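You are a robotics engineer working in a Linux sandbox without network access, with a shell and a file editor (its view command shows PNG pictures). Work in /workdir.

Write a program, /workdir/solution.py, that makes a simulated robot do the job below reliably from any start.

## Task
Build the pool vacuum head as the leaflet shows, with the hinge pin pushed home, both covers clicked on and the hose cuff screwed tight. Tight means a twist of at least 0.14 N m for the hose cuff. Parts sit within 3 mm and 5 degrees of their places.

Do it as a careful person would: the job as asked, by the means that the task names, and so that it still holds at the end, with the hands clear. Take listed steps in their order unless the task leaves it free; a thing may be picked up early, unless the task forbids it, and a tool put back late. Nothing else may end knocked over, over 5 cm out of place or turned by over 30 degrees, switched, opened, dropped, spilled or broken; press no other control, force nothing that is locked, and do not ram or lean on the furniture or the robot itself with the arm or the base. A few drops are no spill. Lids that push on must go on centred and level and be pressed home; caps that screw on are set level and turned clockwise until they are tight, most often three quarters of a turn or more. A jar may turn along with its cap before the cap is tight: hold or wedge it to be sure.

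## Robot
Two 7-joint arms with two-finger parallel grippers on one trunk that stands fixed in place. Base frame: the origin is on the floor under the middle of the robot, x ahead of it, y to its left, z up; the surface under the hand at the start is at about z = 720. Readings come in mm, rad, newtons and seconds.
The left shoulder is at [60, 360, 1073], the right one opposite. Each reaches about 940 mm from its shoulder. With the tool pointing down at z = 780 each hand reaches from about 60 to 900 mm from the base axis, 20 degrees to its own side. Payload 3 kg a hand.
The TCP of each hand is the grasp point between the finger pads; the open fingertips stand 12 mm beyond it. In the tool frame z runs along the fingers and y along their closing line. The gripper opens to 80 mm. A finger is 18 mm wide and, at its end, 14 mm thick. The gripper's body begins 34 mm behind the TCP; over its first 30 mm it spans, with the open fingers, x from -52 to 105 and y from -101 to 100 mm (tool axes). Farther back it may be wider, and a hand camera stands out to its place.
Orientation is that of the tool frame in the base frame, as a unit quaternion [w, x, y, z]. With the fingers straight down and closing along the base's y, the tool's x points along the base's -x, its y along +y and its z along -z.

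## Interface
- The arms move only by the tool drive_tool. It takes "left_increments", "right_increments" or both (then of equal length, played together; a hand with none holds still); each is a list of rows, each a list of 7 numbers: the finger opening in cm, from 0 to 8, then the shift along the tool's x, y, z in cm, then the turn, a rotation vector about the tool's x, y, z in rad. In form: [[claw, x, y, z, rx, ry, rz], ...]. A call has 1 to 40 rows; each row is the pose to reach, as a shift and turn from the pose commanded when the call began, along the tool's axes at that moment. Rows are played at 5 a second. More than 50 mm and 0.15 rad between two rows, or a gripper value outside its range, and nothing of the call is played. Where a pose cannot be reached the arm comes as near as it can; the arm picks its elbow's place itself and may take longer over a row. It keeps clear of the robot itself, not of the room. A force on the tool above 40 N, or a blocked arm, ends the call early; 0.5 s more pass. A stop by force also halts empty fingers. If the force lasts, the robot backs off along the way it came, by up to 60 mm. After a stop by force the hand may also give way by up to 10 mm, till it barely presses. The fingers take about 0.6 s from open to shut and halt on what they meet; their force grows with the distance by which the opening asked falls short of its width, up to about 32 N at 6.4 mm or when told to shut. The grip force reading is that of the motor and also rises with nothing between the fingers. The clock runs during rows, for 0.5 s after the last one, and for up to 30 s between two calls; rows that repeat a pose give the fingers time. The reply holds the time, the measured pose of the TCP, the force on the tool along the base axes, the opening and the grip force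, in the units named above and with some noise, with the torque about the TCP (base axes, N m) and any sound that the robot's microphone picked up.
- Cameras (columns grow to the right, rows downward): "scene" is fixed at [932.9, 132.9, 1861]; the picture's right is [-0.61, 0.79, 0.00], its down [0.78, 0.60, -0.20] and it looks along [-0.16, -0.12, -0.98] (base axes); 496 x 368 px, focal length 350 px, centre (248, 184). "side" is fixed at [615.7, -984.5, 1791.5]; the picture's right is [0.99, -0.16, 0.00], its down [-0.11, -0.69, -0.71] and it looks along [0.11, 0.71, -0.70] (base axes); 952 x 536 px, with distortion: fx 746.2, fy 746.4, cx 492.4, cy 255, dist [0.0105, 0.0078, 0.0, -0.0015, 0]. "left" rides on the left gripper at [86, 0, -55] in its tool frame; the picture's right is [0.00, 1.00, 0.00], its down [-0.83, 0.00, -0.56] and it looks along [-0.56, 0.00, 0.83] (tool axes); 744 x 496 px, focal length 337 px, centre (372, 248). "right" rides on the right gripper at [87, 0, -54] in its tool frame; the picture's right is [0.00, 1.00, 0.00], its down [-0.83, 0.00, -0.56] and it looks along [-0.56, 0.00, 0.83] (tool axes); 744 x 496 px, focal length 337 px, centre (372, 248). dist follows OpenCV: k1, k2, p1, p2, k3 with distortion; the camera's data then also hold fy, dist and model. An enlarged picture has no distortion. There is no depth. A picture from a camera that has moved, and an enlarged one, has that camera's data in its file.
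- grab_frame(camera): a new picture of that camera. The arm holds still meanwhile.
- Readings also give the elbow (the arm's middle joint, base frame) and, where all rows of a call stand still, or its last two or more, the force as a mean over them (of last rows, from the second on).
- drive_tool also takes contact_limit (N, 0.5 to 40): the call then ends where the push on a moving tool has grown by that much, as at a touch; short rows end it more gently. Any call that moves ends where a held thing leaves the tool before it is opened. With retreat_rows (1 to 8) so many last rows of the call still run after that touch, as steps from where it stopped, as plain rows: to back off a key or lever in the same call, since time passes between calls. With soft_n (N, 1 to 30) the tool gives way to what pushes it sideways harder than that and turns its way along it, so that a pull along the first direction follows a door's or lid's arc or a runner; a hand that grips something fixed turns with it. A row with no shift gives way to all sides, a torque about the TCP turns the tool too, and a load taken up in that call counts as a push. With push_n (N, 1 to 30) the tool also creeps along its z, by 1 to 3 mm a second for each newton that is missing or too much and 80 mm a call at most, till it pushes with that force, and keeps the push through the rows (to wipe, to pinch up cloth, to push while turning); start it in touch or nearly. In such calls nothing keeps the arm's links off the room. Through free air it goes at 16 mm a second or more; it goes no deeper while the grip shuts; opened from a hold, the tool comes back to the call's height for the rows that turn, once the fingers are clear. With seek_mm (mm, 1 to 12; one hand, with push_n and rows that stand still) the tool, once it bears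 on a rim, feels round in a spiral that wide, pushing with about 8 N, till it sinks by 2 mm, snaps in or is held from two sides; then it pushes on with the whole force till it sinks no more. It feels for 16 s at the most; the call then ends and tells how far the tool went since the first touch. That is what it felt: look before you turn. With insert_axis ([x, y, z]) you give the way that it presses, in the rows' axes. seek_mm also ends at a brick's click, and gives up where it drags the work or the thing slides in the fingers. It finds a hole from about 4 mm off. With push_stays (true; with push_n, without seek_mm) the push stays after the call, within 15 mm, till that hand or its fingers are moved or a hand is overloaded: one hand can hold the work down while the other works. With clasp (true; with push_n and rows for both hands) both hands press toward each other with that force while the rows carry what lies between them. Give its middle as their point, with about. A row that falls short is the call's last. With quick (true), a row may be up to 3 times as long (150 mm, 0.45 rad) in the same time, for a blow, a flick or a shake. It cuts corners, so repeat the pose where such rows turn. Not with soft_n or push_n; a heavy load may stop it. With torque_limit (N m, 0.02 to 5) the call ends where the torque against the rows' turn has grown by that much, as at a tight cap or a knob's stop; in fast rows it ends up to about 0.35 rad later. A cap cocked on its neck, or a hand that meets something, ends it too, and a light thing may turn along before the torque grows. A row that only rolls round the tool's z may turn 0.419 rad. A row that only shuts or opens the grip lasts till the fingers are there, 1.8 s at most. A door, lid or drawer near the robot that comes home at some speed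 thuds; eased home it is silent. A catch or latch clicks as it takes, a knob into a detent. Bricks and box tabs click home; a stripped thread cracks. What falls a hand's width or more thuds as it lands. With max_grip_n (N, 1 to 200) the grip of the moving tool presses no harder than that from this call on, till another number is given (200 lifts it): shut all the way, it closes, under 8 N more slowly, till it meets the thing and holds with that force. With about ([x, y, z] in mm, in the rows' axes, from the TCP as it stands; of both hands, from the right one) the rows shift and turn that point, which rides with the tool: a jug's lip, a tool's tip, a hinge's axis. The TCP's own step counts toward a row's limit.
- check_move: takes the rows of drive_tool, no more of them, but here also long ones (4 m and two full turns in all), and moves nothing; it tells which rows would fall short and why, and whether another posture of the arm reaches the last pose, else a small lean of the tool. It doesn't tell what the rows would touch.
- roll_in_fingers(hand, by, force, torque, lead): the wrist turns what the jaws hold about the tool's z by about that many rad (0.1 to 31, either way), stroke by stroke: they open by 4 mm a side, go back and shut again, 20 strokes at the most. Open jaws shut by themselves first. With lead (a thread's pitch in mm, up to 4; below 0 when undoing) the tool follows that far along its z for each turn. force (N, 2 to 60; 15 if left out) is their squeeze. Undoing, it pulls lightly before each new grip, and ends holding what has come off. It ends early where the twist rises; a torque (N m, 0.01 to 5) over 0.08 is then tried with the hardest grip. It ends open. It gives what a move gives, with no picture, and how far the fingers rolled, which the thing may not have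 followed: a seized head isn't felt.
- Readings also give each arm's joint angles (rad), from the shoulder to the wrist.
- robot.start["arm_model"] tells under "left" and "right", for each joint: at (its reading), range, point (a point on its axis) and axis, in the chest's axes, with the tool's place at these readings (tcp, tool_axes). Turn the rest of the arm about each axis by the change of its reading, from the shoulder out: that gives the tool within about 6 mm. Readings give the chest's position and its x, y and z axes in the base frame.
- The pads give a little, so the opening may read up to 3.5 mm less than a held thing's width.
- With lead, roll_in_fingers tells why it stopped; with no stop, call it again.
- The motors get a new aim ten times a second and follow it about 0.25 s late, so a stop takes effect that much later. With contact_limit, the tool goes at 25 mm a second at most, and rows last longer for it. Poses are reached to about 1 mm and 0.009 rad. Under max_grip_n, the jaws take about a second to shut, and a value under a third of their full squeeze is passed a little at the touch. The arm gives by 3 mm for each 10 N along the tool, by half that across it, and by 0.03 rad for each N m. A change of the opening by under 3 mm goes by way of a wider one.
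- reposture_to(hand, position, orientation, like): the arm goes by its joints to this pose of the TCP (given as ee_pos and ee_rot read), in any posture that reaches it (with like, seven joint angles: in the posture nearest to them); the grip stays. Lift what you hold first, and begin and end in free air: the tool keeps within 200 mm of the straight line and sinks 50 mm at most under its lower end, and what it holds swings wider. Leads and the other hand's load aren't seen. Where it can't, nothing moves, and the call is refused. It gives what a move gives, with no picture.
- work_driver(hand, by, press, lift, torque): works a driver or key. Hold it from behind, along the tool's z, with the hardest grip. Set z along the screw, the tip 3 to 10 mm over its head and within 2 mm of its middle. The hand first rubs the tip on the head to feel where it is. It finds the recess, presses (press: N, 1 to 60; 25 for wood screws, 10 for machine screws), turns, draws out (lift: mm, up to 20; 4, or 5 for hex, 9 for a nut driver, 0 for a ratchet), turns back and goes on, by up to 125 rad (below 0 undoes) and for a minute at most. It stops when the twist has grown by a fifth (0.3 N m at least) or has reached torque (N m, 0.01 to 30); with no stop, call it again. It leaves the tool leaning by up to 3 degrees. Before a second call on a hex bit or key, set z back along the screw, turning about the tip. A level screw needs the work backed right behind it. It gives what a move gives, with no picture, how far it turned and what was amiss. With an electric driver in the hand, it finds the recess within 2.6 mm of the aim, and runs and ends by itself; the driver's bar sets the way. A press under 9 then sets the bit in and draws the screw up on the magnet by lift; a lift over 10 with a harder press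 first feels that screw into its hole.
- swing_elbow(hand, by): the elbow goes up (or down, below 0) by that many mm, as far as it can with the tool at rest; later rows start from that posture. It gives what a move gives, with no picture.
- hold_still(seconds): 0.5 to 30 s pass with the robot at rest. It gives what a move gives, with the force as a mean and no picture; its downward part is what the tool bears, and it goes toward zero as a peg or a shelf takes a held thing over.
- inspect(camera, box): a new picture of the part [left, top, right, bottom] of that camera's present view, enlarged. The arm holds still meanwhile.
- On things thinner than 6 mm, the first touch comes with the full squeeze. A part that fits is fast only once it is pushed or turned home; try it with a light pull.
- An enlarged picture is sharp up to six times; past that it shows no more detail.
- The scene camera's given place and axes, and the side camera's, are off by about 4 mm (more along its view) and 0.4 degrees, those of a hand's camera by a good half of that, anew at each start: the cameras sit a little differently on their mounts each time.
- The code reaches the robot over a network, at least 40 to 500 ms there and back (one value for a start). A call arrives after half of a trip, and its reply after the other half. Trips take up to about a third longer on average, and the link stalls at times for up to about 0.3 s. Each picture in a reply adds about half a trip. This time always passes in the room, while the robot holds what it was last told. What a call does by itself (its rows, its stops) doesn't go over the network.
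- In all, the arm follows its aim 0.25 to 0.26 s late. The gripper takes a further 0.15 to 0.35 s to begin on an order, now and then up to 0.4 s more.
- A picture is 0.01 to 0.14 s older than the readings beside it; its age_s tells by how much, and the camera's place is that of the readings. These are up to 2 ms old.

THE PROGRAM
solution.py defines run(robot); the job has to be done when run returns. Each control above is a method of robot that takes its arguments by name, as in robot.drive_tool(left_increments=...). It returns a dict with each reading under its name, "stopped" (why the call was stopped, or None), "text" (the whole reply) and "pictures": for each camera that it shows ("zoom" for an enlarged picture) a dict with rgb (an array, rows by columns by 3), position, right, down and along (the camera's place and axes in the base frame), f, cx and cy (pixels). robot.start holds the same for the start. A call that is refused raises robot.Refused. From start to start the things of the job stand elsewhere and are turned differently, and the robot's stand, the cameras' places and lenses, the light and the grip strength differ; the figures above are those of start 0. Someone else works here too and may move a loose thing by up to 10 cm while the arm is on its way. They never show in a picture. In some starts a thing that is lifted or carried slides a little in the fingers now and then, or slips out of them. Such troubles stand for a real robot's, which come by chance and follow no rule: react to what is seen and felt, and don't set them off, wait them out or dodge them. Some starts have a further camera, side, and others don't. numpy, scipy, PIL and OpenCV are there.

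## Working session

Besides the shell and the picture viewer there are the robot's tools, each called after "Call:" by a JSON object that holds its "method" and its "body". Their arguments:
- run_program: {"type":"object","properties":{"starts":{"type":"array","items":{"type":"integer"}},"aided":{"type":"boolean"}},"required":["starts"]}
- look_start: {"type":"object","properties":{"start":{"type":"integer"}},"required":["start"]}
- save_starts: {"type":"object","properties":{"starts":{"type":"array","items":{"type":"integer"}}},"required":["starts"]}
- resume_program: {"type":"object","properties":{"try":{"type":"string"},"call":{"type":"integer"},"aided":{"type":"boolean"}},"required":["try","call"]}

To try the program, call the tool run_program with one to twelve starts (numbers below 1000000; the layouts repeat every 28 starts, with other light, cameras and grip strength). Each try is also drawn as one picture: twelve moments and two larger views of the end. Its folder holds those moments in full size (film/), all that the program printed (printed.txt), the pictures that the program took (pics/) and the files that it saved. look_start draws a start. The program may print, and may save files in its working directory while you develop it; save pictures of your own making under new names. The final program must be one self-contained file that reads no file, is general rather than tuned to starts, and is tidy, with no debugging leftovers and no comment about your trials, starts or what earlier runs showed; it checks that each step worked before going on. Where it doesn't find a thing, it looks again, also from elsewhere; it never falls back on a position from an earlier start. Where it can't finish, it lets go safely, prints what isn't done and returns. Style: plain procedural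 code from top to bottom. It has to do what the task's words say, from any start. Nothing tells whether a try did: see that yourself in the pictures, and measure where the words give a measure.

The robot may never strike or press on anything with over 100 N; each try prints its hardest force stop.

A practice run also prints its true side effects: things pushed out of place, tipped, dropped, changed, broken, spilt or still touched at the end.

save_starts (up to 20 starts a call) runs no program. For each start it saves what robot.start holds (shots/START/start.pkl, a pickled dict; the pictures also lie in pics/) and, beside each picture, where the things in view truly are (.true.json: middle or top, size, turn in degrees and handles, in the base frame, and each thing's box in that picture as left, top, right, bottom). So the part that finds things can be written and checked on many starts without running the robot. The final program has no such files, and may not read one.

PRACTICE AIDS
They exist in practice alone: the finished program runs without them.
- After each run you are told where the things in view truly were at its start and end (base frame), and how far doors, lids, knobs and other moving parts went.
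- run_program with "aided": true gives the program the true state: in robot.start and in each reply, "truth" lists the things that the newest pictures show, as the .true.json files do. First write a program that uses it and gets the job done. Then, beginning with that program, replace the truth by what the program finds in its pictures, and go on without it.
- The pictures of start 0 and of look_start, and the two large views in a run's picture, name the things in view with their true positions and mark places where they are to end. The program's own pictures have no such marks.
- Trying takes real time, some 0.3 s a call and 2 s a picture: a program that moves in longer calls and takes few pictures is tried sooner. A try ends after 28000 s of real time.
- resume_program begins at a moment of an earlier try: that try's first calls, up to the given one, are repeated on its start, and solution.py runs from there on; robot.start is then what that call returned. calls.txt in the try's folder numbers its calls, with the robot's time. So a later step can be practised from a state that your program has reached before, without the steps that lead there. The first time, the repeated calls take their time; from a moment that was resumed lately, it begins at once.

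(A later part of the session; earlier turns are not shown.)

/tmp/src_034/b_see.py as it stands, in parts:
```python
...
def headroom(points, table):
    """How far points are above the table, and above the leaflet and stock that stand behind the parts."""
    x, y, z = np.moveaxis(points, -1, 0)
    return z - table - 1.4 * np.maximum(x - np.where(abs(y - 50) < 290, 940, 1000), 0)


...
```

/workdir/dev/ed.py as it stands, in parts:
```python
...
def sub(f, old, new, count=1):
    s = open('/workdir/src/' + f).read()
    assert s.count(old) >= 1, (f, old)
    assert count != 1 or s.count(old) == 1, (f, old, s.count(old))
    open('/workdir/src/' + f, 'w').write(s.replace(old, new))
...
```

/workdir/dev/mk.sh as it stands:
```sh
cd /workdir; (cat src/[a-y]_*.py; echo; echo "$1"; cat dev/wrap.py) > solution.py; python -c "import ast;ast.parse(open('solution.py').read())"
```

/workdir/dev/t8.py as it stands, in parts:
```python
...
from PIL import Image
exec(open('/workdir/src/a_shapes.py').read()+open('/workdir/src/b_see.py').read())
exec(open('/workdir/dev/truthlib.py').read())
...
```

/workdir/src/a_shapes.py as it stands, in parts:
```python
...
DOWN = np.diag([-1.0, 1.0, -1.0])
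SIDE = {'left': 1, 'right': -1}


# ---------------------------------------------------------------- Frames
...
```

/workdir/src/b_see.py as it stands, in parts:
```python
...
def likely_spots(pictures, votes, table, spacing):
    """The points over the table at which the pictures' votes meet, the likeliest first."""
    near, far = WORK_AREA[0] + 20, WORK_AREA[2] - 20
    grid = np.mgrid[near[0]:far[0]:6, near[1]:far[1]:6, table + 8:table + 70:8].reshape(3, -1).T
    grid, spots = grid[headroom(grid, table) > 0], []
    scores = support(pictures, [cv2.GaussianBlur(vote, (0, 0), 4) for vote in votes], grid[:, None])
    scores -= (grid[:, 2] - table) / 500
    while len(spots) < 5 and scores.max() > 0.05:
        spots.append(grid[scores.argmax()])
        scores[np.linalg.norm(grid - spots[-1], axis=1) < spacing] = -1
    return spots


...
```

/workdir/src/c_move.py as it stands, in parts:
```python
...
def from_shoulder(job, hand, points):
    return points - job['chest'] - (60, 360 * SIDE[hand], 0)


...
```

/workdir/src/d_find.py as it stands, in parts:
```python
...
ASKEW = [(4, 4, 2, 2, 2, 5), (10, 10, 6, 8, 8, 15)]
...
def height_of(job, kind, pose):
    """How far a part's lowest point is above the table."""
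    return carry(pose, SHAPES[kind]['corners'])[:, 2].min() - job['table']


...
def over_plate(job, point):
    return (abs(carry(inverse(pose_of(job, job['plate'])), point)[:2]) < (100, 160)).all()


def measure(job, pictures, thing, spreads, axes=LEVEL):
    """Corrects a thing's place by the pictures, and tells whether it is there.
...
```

```bash
cd /workdir; cat src/d_find.py src/e_plan.py
```

```text
# ---------------------------------------------------------------- Keeping track of the parts
# A thing has a kind, is on the table, on the plate or in a hand, and has its place in the frame of that.

COUNTS = {'plate': 1, **{kind: len(seats) for kind, seats in SEATS.items()}}
MATCH = 0.45
# How far off a part may be from where it is thought to be: shifts along, and turns about, three axes.
STEADY = [(2, 2, 0.3, 0.1, 0.1, 1), (6, 6, 0.5, 0.3, 0.3, 3)]
LYING = [(4, 4, 0.15, 0.2, 0.2, 5), (12, 12, 0.4, 0.6, 0.6, 15)]
ASKEW = [(4, 4, 2, 2, 2, 5), (10, 10, 6, 8, 8, 15)]
HELD = [(0.5, 0.8, 0.5, 0.5, 0.5, 0.7), (0.5, 0.8, 5, 0.5, 0.7, 0.7), (3, 0.8, 4, 1.5, 6, 1.5), (8, 1, 10, 4, 18, 4)]
SET_DOWN = {'handle': (2, 1, 1, 3, 2, 2), 'pin': (0.5, 3, 0.5, 0.5, 0.5, 0.5), 'wheel': (2, 1, 3, 3, 3, 3),
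            'weight': (1.5, 1.5, 3, 6, 6, 3), 'cover': (1, 1, 3, 2, 2, 1), 'cuff': (1, 1, 2, 3, 3, 3)}
# Rounds of views that cover the table, as (hand, x, y, heading); later rounds look from elsewhere.
SURVEYS = [[('left', 640, 260, 0), ('right', 640, -260, 0)],
           [('left', 700, 380, -20), ('left', 600, 90, 0), ('right', 700, -360, 20), ('right', 600, -90, 0)],
           [('left', 660, 200, 70), ('left', 700, 250, -80), ('right', 660, -200, -70), ('right', 700, -250, 80)]]


class Unfinished(Exception):
    """The job cannot go on."""


def base_of(job, on):
    if on in SIDE:
        return job['tool'][on]
    return pose_of(job, job['plate']) if on == 'plate' else np.eye(4)


def pose_of(job, thing):
    return base_of(job, thing['on']) @ thing['place']


def middle_of(job, thing):
    return carry(pose_of(job, thing), SHAPES[thing['kind']]['middle'])


def height_of(job, kind, pose):
    """How far a part's lowest point is above the table."""
    return carry(pose, SHAPES[kind]['corners'])[:, 2].min() - job['table']


def attach(job, thing, on, pose):
    thing.update(on=on, place=inverse(base_of(job, on)) @ pose)


def things_on(job, on):
    return [thing for thing in job['things'] if thing['on'] == on]


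def one_of(job, kind):
    return next(thing for thing in job['things'] if thing['kind'] == kind)


def others_than(job, thing):
    return [(other['kind'], pose_of(job, other)) for other in job['things'] if other is not thing]


def forget(job, thing):
    job['things'] = [other for other in job['things'] if other is not thing]


def lacking(job):
    have = [thing['kind'] for thing in job['things']]
    return [kind for kind, count in COUNTS.items() if have.count(kind) < count]


def over_plate(job, point):
    return (abs(carry(inverse(pose_of(job, job['plate'])), point)[:2]) < (100, 160)).all()


def measure(job, pictures, thing, spreads, axes=LEVEL):
    """Corrects a thing's place by the pictures, and tells whether it is there.

    The spreads grow wider. A wider one has to match clearly better; the widest is tried only if no other matches.
    """
    kind, start, others, needed = thing['kind'], pose_of(job, thing), others_than(job, thing), MATCH
    for spread in spreads:
        if needed == MATCH or needed < 0.9 and spread is not spreads[-1]:
            pose, share = fit_edges(pictures, kind, start, spread, others, axes)
            if share > needed and any(colour_share(picture, kind, pose, others) > 0.55 for picture in pictures):
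                attach(job, thing, thing['on'], pose)
                needed = share + 0.1
    return needed > MATCH


def catch_up(job, pictures, wheel):
    """Looks round about for a wheel that lies on the end of its axle, where it tends to creep."""
    fits = [fit_edges(pictures, 'wheel', frame(shift) @ wheel['place'], ASKEW[1], others_than(job, wheel))
            for shift in (0 * X, *25 * spokes(Z, 8))]
    pose, share = max(fits, key=lambda fit: fit[1])
    if share > 0.55:
        wheel['place'] = pose
    return share > 0.55


def measure_resting(job, pictures, thing):
    kind = thing['kind']
    if thing['on'] == 'table' and kind == 'wheel':
        upright = abs(thing['place'][2, 1]) < 0.5
        return (upright or catch_up(job, pictures, thing)) and measure(job, pictures, thing, ASKEW)
    if thing['on'] == 'table':
        return measure(job, pictures, thing, LYING)
    spreads = np.outer((0.25, 1, 3), SET_DOWN[kind])[len(pictures) > 1:].tolist()
    return measure(job, pictures, thing, spreads, pose_of(job, job['plate'])[:3, :3])


def measure_held(job, picture, plan):
    """Measures a part in the fingers. One picture tells little of its distance, so that counts only after a slip."""
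    thing = plan['thing']
    thing['place'] = plan['gripped']
    if not measure(job, [picture], thing, HELD, picture['tool'][:3, :3]):
        return False
    middle, was = (carry(place, SHAPES[thing['kind']]['middle']) for place in (thing['place'], plan['gripped']))
    ray = unit(middle - job['mount'][picture['hand']][:3, 3])
    along = (middle - was) @ ray
    if abs(along) < 3 and np.linalg.norm(middle - was - along * ray) < 1.5:
        thing['place'] = frame(-0.85 * along * ray) @ thing['place']
    else:
        plan['gripped'] = thing['place']
    return True


def known_outlines(job, picture, kinds=SEATS):
    """The pixels that the known parts of these kinds account for."""
    known = np.zeros(picture['size'][::-1], np.uint8)
    for kind, pose in others_than(job, None):
        if kind in kinds:
            known |= outline(picture, SHAPES[kind], pose)
    return known > 0


def find_plate(job, pictures):
    """Looks for the plate, with whatever sits on it."""
    plate, found = job['plate'], []
    kinds = {'plate'} | {thing['kind'] for thing in things_on(job, 'plate')}
    for picture in pictures:
        mask = np.any([picture['sure'][kind] for kind in kinds], axis=0) & picture['area']
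        for match, pose in guess_poses(picture, 'plate', mask, job['table']):
            plate['place'] = pose
            pose, share = fit_edges([picture], 'plate', pose, LYING[0], others_than(job, plate))
            found.append((match + share, pose))
    score, pose = max(found, key=lambda sighting: sighting[0], default=(0, plate['place']))
    plate['place'] = pose
    if score > 1.25:
        job['things'].append(plate)


def find_level(job, pictures):
    """Looks for the lacking parts where they lie level on the table. Gives those that it finds."""
    found, added = [], []
    for picture, kind in product(pictures, lacking(job)):
        mask = picture['sure'][kind] & picture['area'] & ~known_outlines(job, picture)
        floor, spread = (job['table'] + 5, ASKEW[0]) if kind == 'wheel' else (job['table'], LYING[0])
        for match, pose in guess_poses(picture, kind, mask, floor):
            pose, share = fit_edges([picture], kind, pose, spread, others_than(job, None))
            found.append((match + share, {'kind': kind, 'on': 'table', 'place': pose}, picture))
    for score, thing, picture in sorted(found, key=lambda sighting: -sighting[0]):
        drawn = outline(picture, SHAPES[thing['kind']], thing['place']) > 0
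        if score > 1.25 and thing['kind'] in lacking(job) and known_outlines(job, picture)[drawn].mean() < 0.45:
            job['things'].append(thing)
            added.append(thing)
    return added


def votes_for(job, pictures, kind):
    """For each pixel: 1 if it has the part's colour, -1 if it has not, and 0 if a known part may be the reason."""
    votes = []
    for picture in pictures:
        known, alike = (cv2.dilate(known_outlines(job, picture, kinds).astype(np.uint8), np.ones((5, 5))) > 0
                        for kinds in (SEATS, GREY if kind in GREY else [kind]))
        vote = np.where(picture['sure'][kind], 1.0 * ~alike, -1.0 * ~known) * picture['open area']
        votes.append(np.pad(vote[1:-1, 1:-1], 1).astype(np.float32))
    return votes


def fit_tumbled(job, pictures, kind, pose):
    """Fits a rough pose to the pictures. A wheel may creep on between them; then only the last one counts."""
    others = others_than(job, None)
    for spread in ((4, 4, 4, 8, 8, 8), (2, 2, 2, 4, 4, 4)):
        pose, share = fit_edges(pictures, kind, pose, spread, others)
    height = height_of(job, kind, pose)
    if kind == 'wheel' and share < 0.7 and -10 < height < 6:
        last, last_share = fit_edges(pictures[-1:], kind, raised(pose, -height), (5, 5, 0.5, 5, 5, 8), others)
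        if last_share > 0.72:
            return last, 0.7
    return pose, share


def find_tumbled(job, kind, spot, guesses=()):
    """Looks closely at a spot for a part that lies any way up, or on other things."""
    pictures, found = look_round(job, spot, 150 + 1.5 * SHAPES[kind]['radius']), []
    votes = votes_for(job, pictures, kind)
    for guess in [*guesses, *tumbled_poses(pictures, votes, kind, spot, job['table'])] if pictures else ():
        pose, share = fit_tumbled(job, pictures, kind, guess)
        middle = carry(pose, SHAPES[kind]['middle'])
        on = 'plate' if over_plate(job, middle) else 'table'
        if -3 < height_of(job, kind, pose) < (70 if on == 'plate' else 25) and headroom(middle, job['table']) > 0:
            found.append((share, support(pictures, votes, carry(pose, SHAPES[kind]['skin'][:300])), on, pose))
    share, backing, *place = max(found, key=lambda sighting: sighting[0] + sighting[1] / 2, default=(0, 0))
    if share > 0.5 and backing > max(0.15, 1 - share):
        job['things'].append({'kind': kind})
        attach(job, job['things'][-1], *place)


def find_again(job, thing):
    forget(job, thing)
    find_tumbled(job, thing['kind'], middle_of(job, thing), [pose_of(job, thing)])


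def covered(job, thing):
    return thing['kind'] in ('wheel', 'weight') and any(
        other['kind'] == 'cover' and np.linalg.norm(middle_of(job, other) - middle_of(job, thing)) < 65
        for other in job['things'])


def inspect(job):
    """Measures the plate and the parts on it from several sides, and forgets what is not there."""
    pictures = look_round(job, middle_of(job, job['plate']), 250)
    if not measure(job, pictures, job['plate'], STEADY):
        forget(job, job['plate'])
        return
    for thing in things_on(job, 'plate'):
        if not (covered(job, thing) or measure_resting(job, pictures, thing)):
            forget(job, thing)


def take_round(job, views):
    pictures = []
    for hand, x, y, heading in views:
        if abs(y) < 230 or abs(job['aim']['left' if hand == 'right' else 'right'][1, 3]) < 230:
            make_room(job, hand)
        travel(job, hand, frame((x, y, job['table'] + 290), turn(Z, heading) @ DOWN))
        pictures.append(take_picture(job, hand))
    return pictures


def survey(job):
    """Checks that the plate and all parts are where they were, and searches for those that are not.

    Till the work has begun, all parts lie level.
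    """
    pictures = []
    for views in SURVEYS:
        fresh = take_round(job, views)
        for thing in () if pictures else things_on(job, 'table'):
            if not any(measure(job, [picture], thing, LYING[:1]) for picture in fresh):
                forget(job, thing)
        pictures += fresh
        if 'plate' in lacking(job):
            find_plate(job, fresh)
        if 'plate' in lacking(job):
            continue
        for thing in find_level(job, fresh):
            if job['begun']:
                find_again(job, thing)
        for kind in lacking(job) if job['begun'] or views is not SURVEYS[0] else ():
            votes = votes_for(job, pictures, kind)
            for spot in likely_spots(pictures, votes, job['table'], SHAPES[kind]['radius'] + 20):
                if kind in lacking(job):
                    find_tumbled(job, kind, spot)
        if not lacking(job):
            break
    if 'plate' not in lacking(job) and things_on(job, 'plate'):
        inspect(job)


def find_all(job):
    for _ in range(3):
        if lacking(job):
            survey(job)
    if lacking(job):
        raise Unfinished('cannot find the ' + ' and the '.join(lacking(job)))


def calibrate(job, hand):
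    """Measures how the camera really sits on the hand, and the table's height, from views round the plate."""
    plate, pictures = job['plate'], []
    make_room(job, hand)
    target = carry(plate['place'], (0, 40 * SIDE[hand], 20))
    for heading, pitch, distance in ((0, 0, 260), (0, 25, 240), (70, 0, 220), (0, -20, 200), (-70, 0, 220)):
        travel(job, hand, view_of(job, hand, target, distance, heading - 30 * SIDE[hand], pitch))
        pictures.append(take_picture(job, hand))
    for spread in ((3, 3, 3, 0.1, 0.1, 1), (1, 1, 3, 0.1, 0.1, 0.3)):
        pose, share = fit_edges(pictures, 'plate', plate['place'], spread, others_than(job, plate),
                                mount_spread=(2, 2, 3, 0.3, 0.3, 0.3))
    if share < 0.5:
        return False
    for thing in job['things']:
        thing['place'] = raised(thing['place'], pose[2, 3] - job['table'])
    plate['place'], job['table'] = pose, pose[2, 3]
    job['mount'][hand] = inverse(pictures[0]['tool']) @ pictures[0]['camera']
    return True


# ---------------------------------------------------------------- Choosing hand and grip

PICK_ROOM, RELEASE_ROOM = 14, 7
FRONT = 555   # the table's near edge
HOME = np.array([660, -10, 0])   # x, y and heading at which both hands reach all of the plate


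def cloud_of(parts):
    return np.vstack([np.zeros((0, 3))] + [carry(pose, np.vstack([SHAPES[kind]['skin'], SHAPES[kind]['points']]))
                                           for kind, pose in parts])


def clearance(tool, gap, cloud):
    """How near the hand comes to any of the points."""
    shape = hand_shape(round(gap))
    local = carry(inverse(tool), cloud)
    local = local[(abs(local[:, :2]) < 115).all(1) & (local[:, 2] < 22)]
    return min((local @ planes[:, :3].T + planes[:, 3]).max(1).min(initial=10) for planes in shape['planes'])


def crowding(job, tool, gap, cloud, own):
    """How close the hand comes, on its way down, to the table and the cloud. It must not touch its own part either."""
    room = headroom(carry(tool, hand_shape(round(gap))['corners']), job['table']).min()
    for height in (0, 12, 28, 50):
        if room > 1.5:
            room = min(room, clearance(raised(tool, height), gap, cloud))
        if room <= 1.5 or clearance(raised(tool, height), gap, own) < 1:
            return np.inf
    return max(0, 8 - room) ** 2 / 8


def strains(job, tools):
    """How awkward each tool pose is for either arm; infinite where the hand would be in the table."""
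    lowest = tools[..., 2, 3] + (tools[..., 2, :3] @ hand_shape(0)['corners'].T).min(-1)
    return np.where(lowest < job['table'] + 1.5, np.inf, [strain(job, hand, tools) for hand in SIDE])


def plan_move(job, thing, goals, choices, whim=0):
    """The easiest way to take a part to one of the (cost, pose) goals: hand, grip, and the part's twin at either end.

    A part at the edge of reach may be picked a little askew; the fingers turn it straight as they shut.
    The whim adds chance to the costs, so that a way that has failed is not chosen again and again.
    """
    kind, start = thing['kind'], pose_of(job, thing)
    centre = centre_frame(kind, start, LEVEL)
    ends = [(10 * bool(skew), centre @ spin(Z, skew) @ inverse(centre) @ start) for skew in (0, -12, 12)], goals
    holds = TWINS[kind] @ np.array([tool for _, tool, _ in choices])[:, None]
    cloud = cloud_of(job['rest'] + [(other['kind'], pose_of(job, other)) for other in job['things']
                                    if other is not thing and other['on'] != kind])
    riders = [(other['kind'], other['place']) for other in things_on(job, kind) if other['kind'] != 'pin']
    own = cloud_of([(kind, np.eye(4))] + riders)
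    costs = [np.concatenate([cost + strains(job, pose @ holds) for cost, pose in end], 2) for end in ends]
    fixed = [cost if clearance(tool, width + RELEASE_ROOM, own) > 1 else np.inf for cost, tool, width in choices]
    fixed, checked = fixed + job['chance'].uniform(0, whim, (2, len(choices))), set()
    totals = fixed + sum(cost.min(2) for cost in costs)
    while totals.min() < np.inf and len(checked) < 5000:
        arm, grip = np.unravel_index(totals.argmin(), totals.shape)
        (_, tool, width), ways = choices[grip], [cost[arm, grip].argmin() for cost in costs]
        twins = [TWINS[kind][way % len(TWINS[kind])] for way in ways]
        poses = [end[way // len(TWINS[kind])][1] @ twin for end, way, twin in zip(ends, ways, twins)]
        end = next((end for end in (0, 1) if (end, grip, ways[end]) not in checked), None)
        if end is None:
            return {'hand': list(SIDE)[arm], 'thing': thing, 'grip': tool, 'width': width, 'cost': totals[arm, grip],
                    'pick': inverse(start) @ poses[0], 'put': twins[1], 'goal': poses[1]}
        checked.add((end, grip, ways[end]))
        costs[end][:, grip, ways[end]] += crowding(job, poses[end] @ tool, width + (PICK_ROOM, RELEASE_ROOM)[end],
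                                                   cloud, carry((start, poses[1])[end], own))
        totals[:, grip] = fixed[:, grip] + sum(cost[:, grip].min(1) for cost in costs)
    return None


def on_table(job, x, y, heading):
    return frame((x, y, job['table']), turn(Z, heading))


def stance(pose):
    return np.array([*pose[:2, 3], np.degrees(np.arctan2(pose[1, 0], pose[0, 0]))])


def room_beside(plate, points):
    return (abs(carry(inverse(plate), points)[:, :2]) - (90, 150)).max(1).min(initial=99)


def loose_parts(job):
    return [thing for thing in things_on(job, 'table') if thing is not job['plate']]


def plate_path(job):
    """Small steps, clear of the loose parts and the wheels' rest, that take the plate as near to home as it gets."""
    obstacles = job['rest'] + [(thing['kind'], thing['place']) for thing in loose_parts(job)]
    edges = np.vstack([carry(pose, np.vstack([SHAPES[kind]['corners'], SHAPES[kind]['points'][::6]]))
                       for kind, pose in obstacles])
    origin = stance(pose_of(job, job['plate']))

    def place(cell):
        return on_table(job, *(origin + np.multiply(cell, (5, 5, 2))))

    @lru_cache(None)
    def room(cell):
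        return room_beside(place(cell), edges)

    def cost(cell):
        away = np.linalg.norm((origin + np.multiply(cell, (5, 5, 2)) - HOME) * (1, 1, 2))
        overhang = FRONT - carry(place(cell), rectangle(-90, 90, -150, 150, 0))[:, 0].min()
        return away + 2 * max(0, 45 - room(cell)) + 30 * max(0, 30 - room(cell)) + 3 * max(0, overhang)

    paths, frontier = {(0, 0, 0): [place((0, 0, 0))]}, [(0, 0, 0)]
    for _ in range(1500):
        if not frontier or cost(frontier[0]) < 4.1:
            break
        cell = frontier.pop(0)
        for step in product((-1, 0, 1), repeat=3):
            near = tuple(np.add(cell, step))
            if near not in paths and room(near) >= min(14, room(cell)):
                paths[near] = paths[cell] + [place(near)]
                insort(frontier, near, key=cost)
    return paths[min(paths, key=cost)]


def free_place(job, thing, rotation, near):
    """A pose on the table close to a given spot, with room for the part and out of the plate's way."""
    kind = thing['kind']
    taken = KDTree(cloud_of(others_than(job, thing) + job['rest'] + [('plate', on_table(job, *HOME))])[:, :2])
    spots = np.array(list(product(range(630, 840, 15), range(-380, 461, 15), [0])))
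    lying = resting(kind, rotation, np.zeros(2), job['table'] + 1)
    poses = np.array([frame(spot) for spot in spots]) @ lying
    points = spots[:, None, :2] + carry(lying, SHAPES[kind]['skin'][:80])[:, :2]
    room = np.minimum(taken.query(points, distance_upper_bound=50)[0], points[..., 0] - FRONT).min(1)
    reach = np.min([np.linalg.norm(from_shoulder(job, hand, spots)[:, :2], axis=1) for hand in SIDE], 0)
    costs = np.linalg.norm(spots[:, :2] - near[:2], axis=1) + 20 * np.maximum(40 - room, 0) + 5 * np.maximum(reach, 720)
    if thing['on'] in SIDE:
        costs += 10 * np.minimum(strain(job, thing['on'], poses @ inverse(thing['place'])), 100)
    return poses[costs.argmin()]


def righted(kind, rotation, share):
    """The rotation, tilted by a share of the way to how the part stands when it is built in."""
    ups = TWINS[kind][:, 2, :3] @ rotation.T
    up = ups[ups[:, 2].argmax()]
    return turn(unit(np.cross(up, Z) + 1e-6 * X), share * np.degrees(np.arccos(min(up[2], 1)))) @ rotation


def plan_aside(job, thing, whim):
    """A way to take a part to a free spot at either end of the plate, turned as nearly upright as one grip allows."""
    kind, pose, goals = thing['kind'], pose_of(job, thing), []
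    for share, heading, y in product((1, 0.8, 0.62, 0.45, 0.3, 0), (0, 90, 180, 270), (-260, 260)):
        goal = free_place(job, thing, turn(Z, heading) @ righted(kind, pose[:3, :3], share), np.array([680, y]))
        goals.append((80 * (1 - share) + apart(pose, goal)[0] / 50, goal))
    return plan_move(job, thing, goals, GRIPS[kind] + SPARE_GRIPS[kind], whim)
```

```bash
cd /workdir; cat src/f_do.py
```

```text
# ---------------------------------------------------------------- Picking and placing

def over(job, thing, grip):
    """The tool's pose over a part, with the fingertips just above it."""
    tool = pose_of(job, thing) @ grip
    top = carry(pose_of(job, thing), SHAPES[thing['kind']]['corners'])[:, 2].max()
    return raised(tool, top + 22 - tool[2, 3])


def holding(job, plan):
    return -5 < job['reading'][plan['hand'] + '_finger_gap'] - plan['width'] < 4


def let_go(job, hand, gap):
    """Opens the fingers and draws them straight up."""
    for thing in things_on(job, hand):
        attach(job, thing, 'table', pose_of(job, thing))
    set_fingers(job, hand, gap)
    move(job, hand, raised(job['aim'][hand], 45), 15)


def locate(job, hand, thing):
    """Takes a picture and measures a resting part in it, and the plate if it is on that."""
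    pictures = [take_picture(job, hand)]
    return ((thing['on'] == 'table' or measure(job, pictures, job['plate'], STEADY))
            and measure_resting(job, pictures, thing))


def grasp(job, plan):
    """Looks at a part from two heights, comes down on it and shuts the fingers. Tells whether they hold it."""
    hand, thing, grip = plan['hand'], plan['thing'], plan['pick'] @ plan['grip']
    make_room(job, hand)
    job['gap'][hand] = min(plan['width'] + PICK_ROOM, 80)
    travel(job, hand, raised(over(job, thing, grip), 70))
    for _ in range(2):
        if not (locate(job, hand, thing) and move(job, hand, over(job, thing, grip))):
            return False
    plan['origin'] = pose_of(job, thing) @ plan['pick']
    if move(job, hand, pose_of(job, thing) @ grip, contact_limit=5):
        set_fingers(job, hand, 0)
        if holding(job, plan):
            slack = offset(job['tool'][hand], plan['origin'] @ plan['grip']) * (1, 0, 1, 0, 1, 0)
            plan['gripped'] = nudged(np.eye(4), slack) @ inverse(plan['grip'])
            thing.update(on=hand, place=plan['gripped'])
            return True
    let_go(job, hand, plan['width'] + PICK_ROOM)
    if thing is not job['plate']:
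        find_again(job, thing)
    return False


def lift(job, plan):
    """Lifts the held part a little, and tells whether it comes free."""
    hand, start = plan['hand'], job['aim'][plan['hand']]
    if move(job, hand, raised(start, 16), 8) and job['reading'][hand + '_mean force'][2] > -3:
        return holding(job, plan)
    if holding(job, plan):
        move(job, hand, start, contact_limit=8)
    return False


def lower(job, hand):
    """Lowers what the hand holds till it rests on something."""
    for thing in things_on(job, hand):
        height = height_of(job, thing['kind'], pose_of(job, thing))
        move(job, hand, raised(job['aim'][hand], -height - 2), contact_limit=4)


def set_down(job, plan, goal):
    """Lowers the held part onto the table and looks at how it lies. One that is stuck or lost is just let go."""
    hand, thing = plan['hand'], plan['thing']
    if holding(job, plan) and lift(job, plan):
        travel(job, hand, raised(goal @ inverse(thing['place']), 25))
        if holding(job, plan):
            lower(job, hand)
    held = holding(job, plan)
    let_go(job, hand, plan['width'] + PICK_ROOM)
    if held:
        find_again(job, thing)
    else:
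        forget(job, thing)


def shift_plate(job, press_pin=False):
    """Slides the plate, held by its hinge, toward home. Tells whether it did.

    With the pin in, that grip presses it home, and the fingers' gap shows that it is.
    """
    plate, path, seat = job['plate'], plate_path(job), SEATS['pin'][0]
    pin = next((thing for thing in job['things'] if thing['kind'] == 'pin' and started_in(job, thing, seat)), None)
    short, choices = (seat_error(job, pin, seat)[0], GRIPS['pinned plate']) if pin else (0, GRIPS['plate'])
    plan = (len(path) > 3 or press_pin) and short < 9.5 and plan_move(job, plate, [(0, path[-1])], choices)
    if not plan:
        return False
    plan['pick'] = frame(-short / 2 * Y) @ plan['pick']
    if not grasp(job, plan):
        forget(job, plate)
        return True
    hand, path = plan['hand'], [pose @ plan['grip'] for pose in plate_path(job)]
    if pin and job['reading'][hand + '_finger_gap'] < plan['width'] + 1:
        pin.update(on='plate', place=frame(seat), pressed=True)
    drive(job, hand, [raised(pose, 3) for pose in path] + path[-1:] * 3, contact_limit=12)
    let_go(job, hand, plan['width'] + PICK_ROOM)
    plate['place'] = on_table(job, *stance(plate['place']))
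    if not measure(job, [take_picture(job, hand)], plate, STEADY):
        forget(job, plate)
    return True


def make_way(job, thing, whim):
    """For want of a way to the seat: shifts the plate, or else sets aside what keeps it from home, or the part."""
    if not shift_plate(job):
        blocking = [other for other in loose_parts(job)
                    if room_beside(on_table(job, *HOME), cloud_of([(other['kind'], other['place'])])) < 30]
        plan = next((plan for other in blocking + [thing] if (plan := plan_aside(job, other, whim))), None)
        if plan and grasp(job, plan):
            set_down(job, plan, plan['goal'])
        else:
            survey(job)


# ---------------------------------------------------------------- Seating the parts

# Aims beside the seat, tried in turn. The pin gets the first two only: it shows too little of how it lies in the hand.
MISSES = 0.7 * np.array([(0, 0, 0), (0, 0, 0), (1, 1, 1), (-1, -1, -1), (1, -1, -1), (-1, 1, 1)])


def place_on_plate(job, thing):
    """A part's pose in the plate's frame, taking the twin that is turned least."""
    alike = inverse(pose_of(job, job['plate'])) @ pose_of(job, thing) @ TWINS[thing['kind']]
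    return untwisted(thing['kind'], alike[np.einsum('kii->k', alike).argmax()], np.eye(4))


def seat_error(job, thing, seat):
    """How far a part is short of its seat, on the whole and at its worst corner, and how far beside its way in."""
    kind, place = thing['kind'], place_on_plate(job, thing)
    points, way = np.vstack([SHAPES[kind]['middle'], SHAPES[kind]['corners']]), unit(ENTRY[kind])
    shifts = carry(place, points) - points - seat
    beside = np.linalg.norm(np.cross(shifts[0], way)) if apart(place, np.eye(4))[1] < 15 else np.inf
    return shifts[0] @ way, (shifts @ way).max(), beside


def sits_in(job, thing, seat):
    short, proud, beside = seat_error(job, thing, seat)
    return -10 < short < 2.8 and proud < 4.2 and beside < 3 and (thing['kind'] not in PRESSED or 'pressed' in thing)


def started_in(job, thing, seat):
    """Whether a pin or cover has begun its way in, so that it only needs a push. A pin sags till it is through."""
    kind, (short, _, beside) = thing['kind'], seat_error(job, thing, seat)
    return kind in PRESSED and -3 < short < np.linalg.norm(ENTRY[kind]) - 6 and beside < (6 if kind == 'pin' else 3.5)


def tool_for(job, plan, seat, shift):
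    return pose_of(job, job['plate']) @ frame(seat + shift) @ plan['put'] @ inverse(plan['thing']['place'])


def way_to_seat(job, plan, seat):
    """The stops on the way to over the seat. A wheel keeps over the plate's middle line, where it cannot fall far."""
    hand, thing = plan['hand'], plan['thing']
    above, y = ENTRY[thing['kind']] + 20 * Z, np.clip(place_on_plate(job, thing)[1, 3], -180, 180)
    ends = (y, seat[1] + np.clip(y - seat[1], -30, 30)) if thing['kind'] == 'wheel' else ()
    stops = [lifted_clear(job, hand, tool_for(job, plan, (0, end, seat[2]), above)) for end in ends]
    return [stop for stop in stops if strain(job, hand, stop) < np.inf] + [tool_for(job, plan, seat, above)]


def measure_both(job, plan):
    """Measures the plate and the held part in one picture, and tells whether both are there."""
    if not holding(job, plan):
        return False
    picture = take_picture(job, plan['hand'])
    if not measure(job, [picture], job['plate'], STEADY):
        forget(job, job['plate'])
        return False
    return measure_held(job, picture, plan)


def line_up(job, plan, seat):
    """Brings the held part to where its way into the seat begins. Tells whether it got there."""
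    hand, entry = plan['hand'], ENTRY[plan['thing']['kind']]
    for _ in range(4):
        if not measure_both(job, plan):
            return False
        goal = tool_for(job, plan, seat, entry)
        near = (apart(job['tool'][hand], goal) < (2.5, 2)).all()
        if not move(job, hand, goal, contact_limit=4):
            return False
        if near:
            break
    return True


def straighten(job, plan, seat):
    """Sets a held part that has begun its way in square to that way, at the depth that it has."""
    hand, thing, plate = plan['hand'], plan['thing'], pose_of(job, job['plate'])
    square = frame(seat + seat_error(job, thing, seat)[0] * unit(ENTRY[thing['kind']]))
    move(job, hand, plate @ square @ inverse(plate @ place_on_plate(job, thing)) @ job['tool'][hand], contact_limit=4)


def push_in(job, plan, seat):
    """Moves the held part along its way into the seat. Tells whether it went far enough to be let go."""
    hand, thing = plan['hand'], plan['thing']
    kind = thing['kind']
    extra, force, slack = PRESS[kind]
    way, release = pose_of(job, job['plate'])[:3, :3] @ unit(ENTRY[kind]), np.linalg.norm(RELEASE[kind])
    for stage in (29, 20, release - extra) if kind == 'pin' else (release - extra,):
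        goal = frame(min(0, stage - seat_error(job, thing, seat)[0]) * way) @ job['aim'][hand]
        if kind == 'pin':   # it has to bear down a little, or it lifts the plate and drags it along
            goal = raised(goal, GIVE * (job['reading'][hand + '_force'][2] - 1.5))
        free = move(job, hand, goal, 2.5, contact_limit=force)
        if kind == 'cover' and ('snap' in job['reading']['text'] or not free and plan['pushes']):
            thing['pressed'] = True
        if not measure_both(job, plan) or seat_error(job, thing, seat)[0] > max(stage + 2.5, release + slack + 1):
            return False
    return True


def put_in(job, plan, seat):
    """Takes the held part to its seat and pushes it in. Tells whether it may be let go there."""
    hand, kind = plan['hand'], plan['thing']['kind']
    plan['pushes'] = started_in(job, plan['thing'], seat)
    if plan['pushes']:
        straighten(job, plan, seat)
        return push_in(job, plan, seat)
    if not (lift(job, plan) and travel(job, hand, *way_to_seat(job, plan, seat))):
        return False
    for miss in MISSES[:2] if kind == 'pin' else MISSES:
        if not line_up(job, plan, seat + np.cross(unit(ENTRY[kind]), miss)):
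            return False
        start = job['aim'][hand]
        if push_in(job, plan, seat):
            return True
        move(job, hand, start, 10)
    return False


def leave(job, plan, seat):
    """Lets go of the part in its seat, and looks at how it lies."""
    hand, thing = plan['hand'], plan['thing']
    let_go(job, hand, plan['width'] + RELEASE_ROOM)
    attach(job, thing, 'plate', raised(pose_of(job, thing), -np.linalg.norm(RELEASE[thing['kind']])))
    job['gap'][hand] = 70
    move(job, hand, raised(job['aim'][hand], 5))
    if not (locate(job, hand, thing) and (sits_in(job, thing, seat) or started_in(job, thing, seat))):
        inspect(job)


def give_up(job, plan):
    """Returns the held part to the table, near where it came from, and looks everything over."""
    thing = plan['thing']
    if holding(job, plan) and 'plate' in lacking(job) and lift(job, plan):
        find_plate(job, take_round(job, SURVEYS[0]))
    here = carry(plan['origin'], SHAPES[thing['kind']]['middle'])
    set_down(job, plan, free_place(job, thing, plan['origin'][:3, :3], here))
    survey(job)


def install(job, kind, seat, whim):
    """One attempt to get a part of this kind into the seat. Parts that lie astray on the plate go first."""
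    spare = [thing for thing in job['things']
             if thing['kind'] == kind and not any(sits_in(job, thing, other) for other in SEATS[kind])]
    spare = ([thing for thing in spare if started_in(job, thing, seat)]
             or [thing for thing in spare if thing['on'] == 'plate'] or spare)
    if kind == 'pin' and started_in(job, spare[0], seat) and shift_plate(job, press_pin=True):
        return
    goal = pose_of(job, job['plate']) @ frame(seat + RELEASE[kind])
    plans = [plan for thing in spare if (plan := plan_move(job, thing, [(0, goal)], GRIPS[kind], whim))]
    plan = min(plans, key=lambda plan: plan['cost'], default=None)
    if not plan:
        make_way(job, spare[0], whim)
    elif not grasp(job, plan):
        survey(job)
    elif put_in(job, plan, seat):
        leave(job, plan, seat)
    else:
        give_up(job, plan)


def empty_seats(job):
    return [(kind, seat) for kind, seats in SEATS.items() for seat in seats
            if not any(thing['kind'] == kind and sits_in(job, thing, seat) for thing in job['things'])]


def assemble(job, last_kind):
    """Fills the seats in the leaflet's order, up to those of this kind."""
    kinds, attempts = list(SEATS)[:list(SEATS).index(last_kind) + 1], []
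    find_all(job)
    while steps := [step for step in empty_seats(job) if step[0] in kinds]:
        if attempts.count(steps[0]) > 11:
            raise Unfinished(f'the {steps[0][0]} does not go into its seat')
        install(job, *steps[0], 3 * attempts.count(steps[0]))
        attempts.append(steps[0])
        find_all(job)


# ---------------------------------------------------------------- Screwing

def cuff_grip(job, hand, roll):
    """The tool upright on the cuff, at this roll from the middle of the wrist's range."""
    spot = carry(pose_of(job, job['plate']), SEATS['cuff'][0] + 41 * Z)
    heading, present = wrist_roll(job, hand, frame(spot, DOWN))
    return frame(spot, turn(Z, heading - present + roll) @ DOWN)


def screw_stroke(job, hand):
    """Turns the gripped cuff clockwise and gives the twist at the end.

    The arm backs off where the twist stops it, so the rest of the way goes in small steps.
    """
    start = job['aim'][hand]
    if not drive(job, hand, [start @ spin(Z, 10 * k) for k in range(1, 23)], push_n=6, torque_limit=0.2):
        for _ in range(14):
            drive(job, hand, [job['aim'][hand] @ spin(Z, 3)] * 3, push_n=6)
            if job['reading'][hand + '_wrist_torque'][2] > 0.33:
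                break
    return job['reading'][hand + '_wrist_torque'][2]


def screw_tight(job):
    """Screws the cuff on, stroke by stroke. Tells whether the twist shows it tight."""
    hand, tight = min(SIDE, key=lambda hand: strain(job, hand, cuff_grip(job, hand, 0))), False
    if strain(job, hand, cuff_grip(job, hand, 0)) > 1 and shift_plate(job):
        return False
    make_room(job, hand)
    job['gap'][hand] = 50
    travel(job, hand, raised(cuff_grip(job, hand, 115), 40))
    for _ in range(8):
        if not (measure(job, [take_picture(job, hand)], job['plate'], STEADY)
                and move(job, hand, cuff_grip(job, hand, 115), contact_limit=5)
                and 33 < set_fingers(job, hand, 0) < 42):
            break
        tight = screw_stroke(job, hand) > 0.28
        set_fingers(job, hand, 50)
        if tight:
            break
        move(job, hand, cuff_grip(job, hand, 115))
    let_go(job, hand, 50)
    one_of(job, 'cuff')['place'] = frame(SEATS['cuff'][0] - (THREAD if tight else THREAD / 2) * Z)
    return tight


# ---------------------------------------------------------------- The job

def begin(robot):
    start = robot.start
    tools = {hand: tool_pose(start, hand) for hand in SIDE}
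    mounts = {hand: inverse(tools[hand]) @ listed_camera(start['pictures'][hand]) for hand in SIDE}
    return {'robot': robot, 'reading': start, 'chest': np.array(start['chest position']), 'table': 720.0,
            'tool': tools, 'aim': dict(tools), 'gap': dict.fromkeys(SIDE, 80), 'listed mount': mounts,
            'mount': dict(mounts), 'wood': {}, 'plate': {'kind': 'plate', 'on': 'table', 'place': np.eye(4)},
            'posture': {hand: list(start[hand + '_joint angles']) for hand in SIDE},
            'things': [], 'rest': [], 'begun': False, 'tight': False, 'chance': np.random.default_rng(0)}


def build(job):
    find_all(job)
    job['rest'] = [('rest', on_table(job, *stance(pose))) for kind, pose in others_than(job, None) if kind == 'wheel']
    for _ in range(3):
        shift_plate(job)
        if not lacking(job):
            break
        find_all(job)
    for hand in SIDE:
        if not any(calibrate(job, hand) or survey(job) for _ in range(3)):
            raise Unfinished('cannot measure the plate')
    job['begun'] = True
    assemble(job, 'weight')
    inspect(job)
    for _ in range(6):
        assemble(job, 'cuff')
        job['tight'] = job['tight'] or screw_tight(job)
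        inspect(job)
        if not lacking(job) and not empty_seats(job):
            job['tight'] = job['tight'] and seat_error(job, one_of(job, 'cuff'), SEATS['cuff'][0])[0] < -THREAD / 2
            if job['tight']:
                return
    raise Unfinished('the last look does not show the head finished')


def run(robot):
    job = begin(robot)
    try:
        build(job)
    except (Unfinished, robot.Refused) as reason:
        left = [f'fit a {kind}' for kind, _ in empty_seats(job)] + ([] if job['tight'] else ['tighten the cuff'])
        print(f'Not done: {reason}. Left to do: {", ".join(left)}.')
        for hand in SIDE:
            if job['gap'][hand] == 0:
                lower(job, hand)
                let_go(job, hand, job['reading'][hand + '_finger_gap'] + PICK_ROOM)
    for hand in SIDE:
        park(job, hand)
```

```bash
cd /workdir; cat > /tmp/ed1.py <<'EOF'
exec(open('/workdir/dev/ed.py').read())
sub('b_see.py', """    grid = np.mgrid[near[0]:far[0]:6, near[1]:far[1]:6, table + 8:table + 70:8].reshape(3, -1).T
    grid, spots = grid[headroom(grid, table) > 0], []
""", """    grid = np.mgrid[near[0]:far[0]:6, near[1]:far[1]:6, table + 8:table + 80:8].reshape(3, -1).T
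    reach = np.hypot(grid[:, 0] - SHOULDER[0], abs(grid[:, 1]) - SHOULDER[1])
    grid, spots = grid[(headroom(grid, table) > 0) & (reach < 890)], []
""")
sub('b_see.py', '''    """The points over the table at which the pictures' votes meet, the likeliest first."""''',
 '''    """The points over the table, and within reach, at which the pictures' votes meet. The likeliest comes first."""''')
sub('a_shapes.py', """SIDE = {'left': 1, 'right': -1}
""", """SIDE = {'left': 1, 'right': -1}
SHOULDER = np.array([60, 360, 0])   # the left one, from the chest
""")
sub('c_move.py', "    return points - job['chest'] - (60, 360 * SIDE[hand], 0)", "    return points - job['chest'] - SHOULDER * (1, SIDE[hand], 1)")
sub('d_find.py', """        on = 'plate' if over_plate(job, middle) else 'table'
        if -3 < height_of(job, kind, pose) < (70 if on == 'plate' else 25) and headroom(middle, job['table']) > 0:
""", """        on = 'plate' if over_plate(job, middle) else 'table'
        if -3 < height_of(job, kind, pose) < 70 and headroom(middle, job['table']) > 0:
""")
sub('d_find.py', '''def catch_up(job, pictures, wheel):
    """Looks round about for a wheel that lies on the end of its axle, where it tends to creep."""
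''', '''def creeps(thing):
    """Whether it is a wheel that lies on the table on the end of its axle, where it seldom stays still."""
    return thing['kind'] == 'wheel' and thing['on'] == 'table' and abs(thing['place'][2, 1]) > 0.5


def catch_up(job, pictures, wheel):
    """Looks for a creeping wheel round about where it was."""
''')
sub('d_find.py', """        upright = abs(thing['place'][2, 1]) < 0.5
        return (upright or catch_up(job, pictures, thing)) and measure(job, pictures, thing, ASKEW)
""", """        return (not creeps(thing) or catch_up(job, pictures, thing)) and measure(job, pictures, thing, ASKEW)
""")
sub('f_do.py', """             or [thing for thing in spare if thing['on'] == 'plate'] or spare)""", """             or [thing for thing in spare if thing['on'] == 'plate' or creeps(thing)] or spare)""")
sub('f_do.py', '''Parts that lie astray on the plate go first."""''', '''Parts that have gone astray go first."""''')
EOF
python /tmp/ed1.py; awk 'length>120' src/*.py; cat dev/wrap.py; cat dev/brief.sh dev/odd.sh dev/story.sh
```

```text
# ================================================================ development wrapper
import pickle as _pk, time as _time, traceback as _tb
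np.set_printoptions(suppress=True, precision=1, linewidth=200)
_KIND = {'vacuum head plate':'plate','pole handle':'handle','hinge pin':'pin','vacuum head wheel':'wheel','ballast weight':'weight','wheel cover':'cover','hose cuff':'cuff'}
_S = {'n': 0, 'calls': 0, 'depth': 0, 'truth': None, 'log': open('log.txt', 'w'), 't0': _time.time()}
def _log(*a):
    print('  ' * _S['depth'] + ' '.join(str(x) for x in a), file=_S['log'], flush=True)
class _Robot:
    def __init__(s, r): s.r = r; s.start = r.start; s.Refused = r.Refused
    def __getattr__(s, name):
        def call(**kw):
            _S['calls'] += 1
            rep = getattr(s.r, name)(**kw)
            if name == 'grab_frame':
                _S['shot'] = rep['pictures'][kw['camera']]; _S['truth'] = rep.get('truth'); _S['n'] += 1
            elif name == 'drive_tool':
                h = 'left' if 'left_increments' in kw else 'right'
                extra = [l for l in rep['text'].split('\n') if not l.startswith(('stopped', 'stops so', 'left_', 'right_', 'chest', 'time_s', 'right joints', 'left joints'))]
                _log('c%d t%.0f' % (_S['calls'], rep['time_s']), h[0], len(kw[h + '_increments']), rep[h + '_ee_pos'], 'gap', rep[h + '_finger_gap'], 'F', rep[h + '_force'], 'Tz', rep[h + '_wrist_torque'][2],
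                     {k: v for k, v in kw.items() if 'incr' not in k} or '', 'STOP ' + rep['stopped'].split(':')[-1][:40] if rep['stopped'] else '', extra or '')
            else: _log('c%d' % _S['calls'], name, kw, rep['text'].replace('\n', ' | ')[:700])
            return rep
        return call
def _trace(name, show=lambda *a, **k: '', out=lambda r: r):
    f = globals()[name]
    def g(*a, **k):
        _log('>', name, show(*a, **k)); _S['depth'] += 1
        try: r = f(*a, **k)
        finally: _S['depth'] -= 1
        _log('<', name, out(r)); return r
    globals()[name] = g
_tp = take_picture
def take_picture(job, hand):
    p = _tp(job, hand); p['n'] = _S['n']; p['truth'] = _S['truth']
    shot = {k: v for k, v in _S['shot'].items() if k != 'rgb'}
    cv2.imwrite('p%03d.png' % p['n'], _S['shot']['rgb'][..., ::-1])
    state = {k: v for k, v in job.items() if k not in ('robot', 'reading')}
    state['reading'] = {k: v for k, v in job['reading'].items() if k not in ('pictures', 'truth', 'arm_model')}
    _pk.dump({'hand': hand, 'shot': shot, 'job': state, 'truth': _S['truth'], 'call': _S['calls']}, open('p%03d.pkl' % p['n'], 'wb'))
    return p
_fe = fit_edges
_S['tries'] = []
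def fit_edges(pictures, kind, pose, spread, others, *a, **k):
    r = _fe(pictures, kind, pose, spread, others, *a, **k); _S['fit'] = r; _S['tries'].append(r); _S['pics'] = pictures
    return r
def _truth_error(pic, kind, pose):
    if not pic.get('truth'): return ''
    c = SHAPES[kind]['middle'] if kind != 'plate' else np.array([0, 0, 29.])
    d = [carry(pose, c) - t['centre'] for t in pic['truth'] if _KIND.get(t['name']) == kind]
    return 'true_err %s' % min(d, key=np.linalg.norm) if d else 'no truth'
_me = measure
_fits = []
def measure(job, pictures, thing, spread, *a, **k):
    before = pose_of(job, thing); others = others_than(job, thing); kind = thing['kind']; _S['tries'] = []
    ok = _me(job, pictures, thing, spread, *a, **k); pose = pose_of(job, thing) if ok else _S['fit'][0]
    col = max(colour_share(p, kind, pose, others) for p in pictures)
    _fits.append({'n': [p['n'] for p in pictures], 'kind': kind, 'before': before, 'pose': pose, 'spread': spread, 'others': others, 'args': a, 'on': thing['on'], 'ok': ok})
    _log('p%s' % [p['n'] for p in pictures], kind, thing['on'], 'OK' if ok else 'FAIL', 'share', '/'.join('%.2f%s' % (r[1], '*' * np.allclose(r[0], pose)) for r in _S['tries']), 'col %.2f' % col, 'moved', offset(before, pose),
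         ('place %s' % offset(np.eye(4), thing['place'])[:3]) if thing['on'] == 'plate' else '', _truth_error(pictures[0], kind, pose))
    return ok
_ftu = fit_tumbled
def fit_tumbled(job, pictures, *a):
    r = _ftu(job, pictures, *a); _S['tumbles'].append(r); _S['tpics'] = pictures; return r
_ft = find_tumbled
def find_tumbled(job, kind, spot, guesses=()):
    n = len(job['things']); _S['tumbles'] = []; others = others_than(job, None); t0 = _time.time()
    _log('> find_tumbled', kind, spot); _S['depth'] += 1
    try: _ft(job, kind, spot, guesses)
    finally: _S['depth'] -= 1
    ok = len(job['things']) > n; tries = _S['tumbles']; _S['pics'] = _S.get('tpics')
    if tries:
        pose = pose_of(job, job['things'][-1]) if ok else max(tries, key=lambda r: r[1])[0]
        _fits.append({'n': [p['n'] for p in _S['pics']], 'kind': kind, 'before': pose, 'pose': pose, 'others': others, 'on': 'tumbled', 'ok': ok})
        _log('< find_tumbled', ok, [p['n'] for p in _S['pics']], '/'.join('%.2f%s' % (r[1], '*' * np.allclose(r[0], pose)) for r in tries), offset(np.eye(4), pose), _truth_error(_S['pics'][0], kind, pose), '%.0fs' % (_time.time() - t0))
def _things(job): return 'lacking %s ' % lacking(job) + ' '.join('%s%s' % (t['kind'], middle_of(job, t).round().astype(int)) for t in things_on(job, 'table'))
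def _plan(p): return p and '%s cost %.1f grip %s' % (p['hand'], p['cost'], offset(frame(rotation=DOWN), p['grip']))
_trace('survey', out=lambda r: _things(_S['job']))
_trace('calibrate', lambda job, hand: hand, lambda r: (r, round(_S['fit'][1], 2), _S['job']['table'], [offset(_S['job']['listed mount'][h], _S['job']['mount'][h]).round(2).tolist() for h in SIDE]))
_gr = grasp
def grasp(job, plan):
    _log('plan', plan['thing']['kind'], middle_of(job, plan['thing']), _plan(plan)); return _gr(job, plan)
_trace('install', lambda job, kind, seat, whim: (kind, seat, whim, 'real %.0f s' % (_time.time() - _S['t0'])))
for _n in ('shift_plate', 'grasp', 'line_up', 'push_in', 'put_in', 'give_up', 'set_down', 'make_way', 'leave', 'screw_tight', 'inspect', 'find_plate', 'catch_up'):
    if _n in globals(): _trace(_n)
_be = begin
def begin(robot):
    _S['job'] = _be(robot); return _S['job']
_run = run
def run(robot):
    try: _run(_Robot(robot))
    except Exception: _log(_tb.format_exc()); raise
    finally:
        _pk.dump(_fits, open('fits.pkl', 'wb'))
        print('pictures', _S['n'], 'calls', _S['calls'], 'real', round(_time.time() - _S['t0']), 'failed fits', sum(not f['ok'] for f in _fits), {k: open('log.txt').read().count(v) for k, v in dict(drops='left the tool', surveys='> survey', inspects='> inspect', installs='> install', aside='> make_way', pushes='> push_in', giveup='> give_up', short='out of reach', repost='reposture_to', tumbled='> find_tumbled').items()})

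# injected drops, for testing the recovery only
import os as _os
_DROP = globals().get('_DROP', {})
_rng = np.random.default_rng()
def _drop(job, plan, shift):
    hand = plan['hand']; a = job['aim'][hand]; _log('INJECT drop', plan['thing']['kind'], shift)
    job['gap'][hand] = min(80, plan['width'] + 25)
    drive(job, hand, [a] * 2 + [frame(shift * k / 3) @ a for k in (1, 2, 3)] + [frame(shift) @ a] * 2); move(job, hand, raised(job['aim'][hand], 40)); set_fingers(job, hand, 0)
_lu = line_up
def line_up(job, plan, seat):
    k = plan['thing']['kind']
    if 'plate' in _DROP.get(k, ()):
        _DROP[k].remove('plate'); hand = plan['hand']
        move(job, hand, frame([*_rng.normal(size=2) * 15, 10]) @ job['aim'][hand]); _drop(job, plan, np.r_[_rng.normal(size=2) * 10, 10]); return False
    return _lu(job, plan, seat)
_li = lift
def lift(job, plan):
    ok = _li(job, plan); k = plan['thing']['kind']
    if ok and 'table' in _DROP.get(k, ()):
        _DROP[k].remove('table'); hand = plan['hand']
        move(job, hand, raised(job['aim'][hand], _rng.uniform(10, 45)) @ spin(unit(_rng.normal(size=3)), 12)); _drop(job, plan, np.r_[_rng.normal(size=2) * 25, 20]); return False
    return ok
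# brief.sh RUN: the unusual lines of a log
grep -v "^ *c[0-9]" /workdir/runs/$1/log.txt | grep -v " OK share\|True$\|^ *> \(line_up\|push_in\|put_in\|grasp\|leave\|find_plate\|set_down\|shift_plate\)\|None$\|FAIL share 0.00\|^ *plan \|calibrate" | cut -c1-${2:-170}
# odd.sh RUN: the unusual lines of a log, briefly
grep -v "^ *c[0-9]* t.*[0-9]\] *\({[^}]*}\)* *$" /workdir/runs/$1/log.txt | grep "False\|FAIL\|left the tool\|> install\|> make_way\|> give_up\|find_tumbled\|out of reach" | grep -v "FAIL share 0.00\|> find_tumbled" | sed 's/^ *//; s/, .real [0-9]* s.)//; s/> install (/I /; s/ F \[.*STOP//; s/ moved.*//' | cut -c1-${2:-110} | awk '/^I /{if(p)n++; p=$0; next} {if(p)print p; p=""; print "   " $0}'
# story.sh RUN FROM TO : the outline of a run between two robot times
awk -v a=$2 -v b=$3 '/^ *c[0-9]+ t/{t=substr($2,2)+0; if ($0 !~ /STOP|out of reach/) next} t>=a && t<=b {print "t" t, $0}' /workdir/runs/$1/log.txt | grep -E 'NOTE|< find_tumbled|plan |< grasp False|< push_in False|> install|STOP|out of reach|< catch_up False|wheel (plate|right|left) FAIL' | sed 's/  */ /g; s/ col [0-9.]*//; s/moved \[[^]]*\]//; s/[0-9.*]*\/[0-9.*/]*\([0-9].[0-9][0-9]\*\)[0-9./]*/\1/; s/, .real.*//; s/Tz [-0-9.]*//' | cut -c1-${W:-150}
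```

```bash
cd /workdir; sh dev/mk.sh; python -m pyflakes solution.py 2>/dev/null | head
```

```text
(no output)
```

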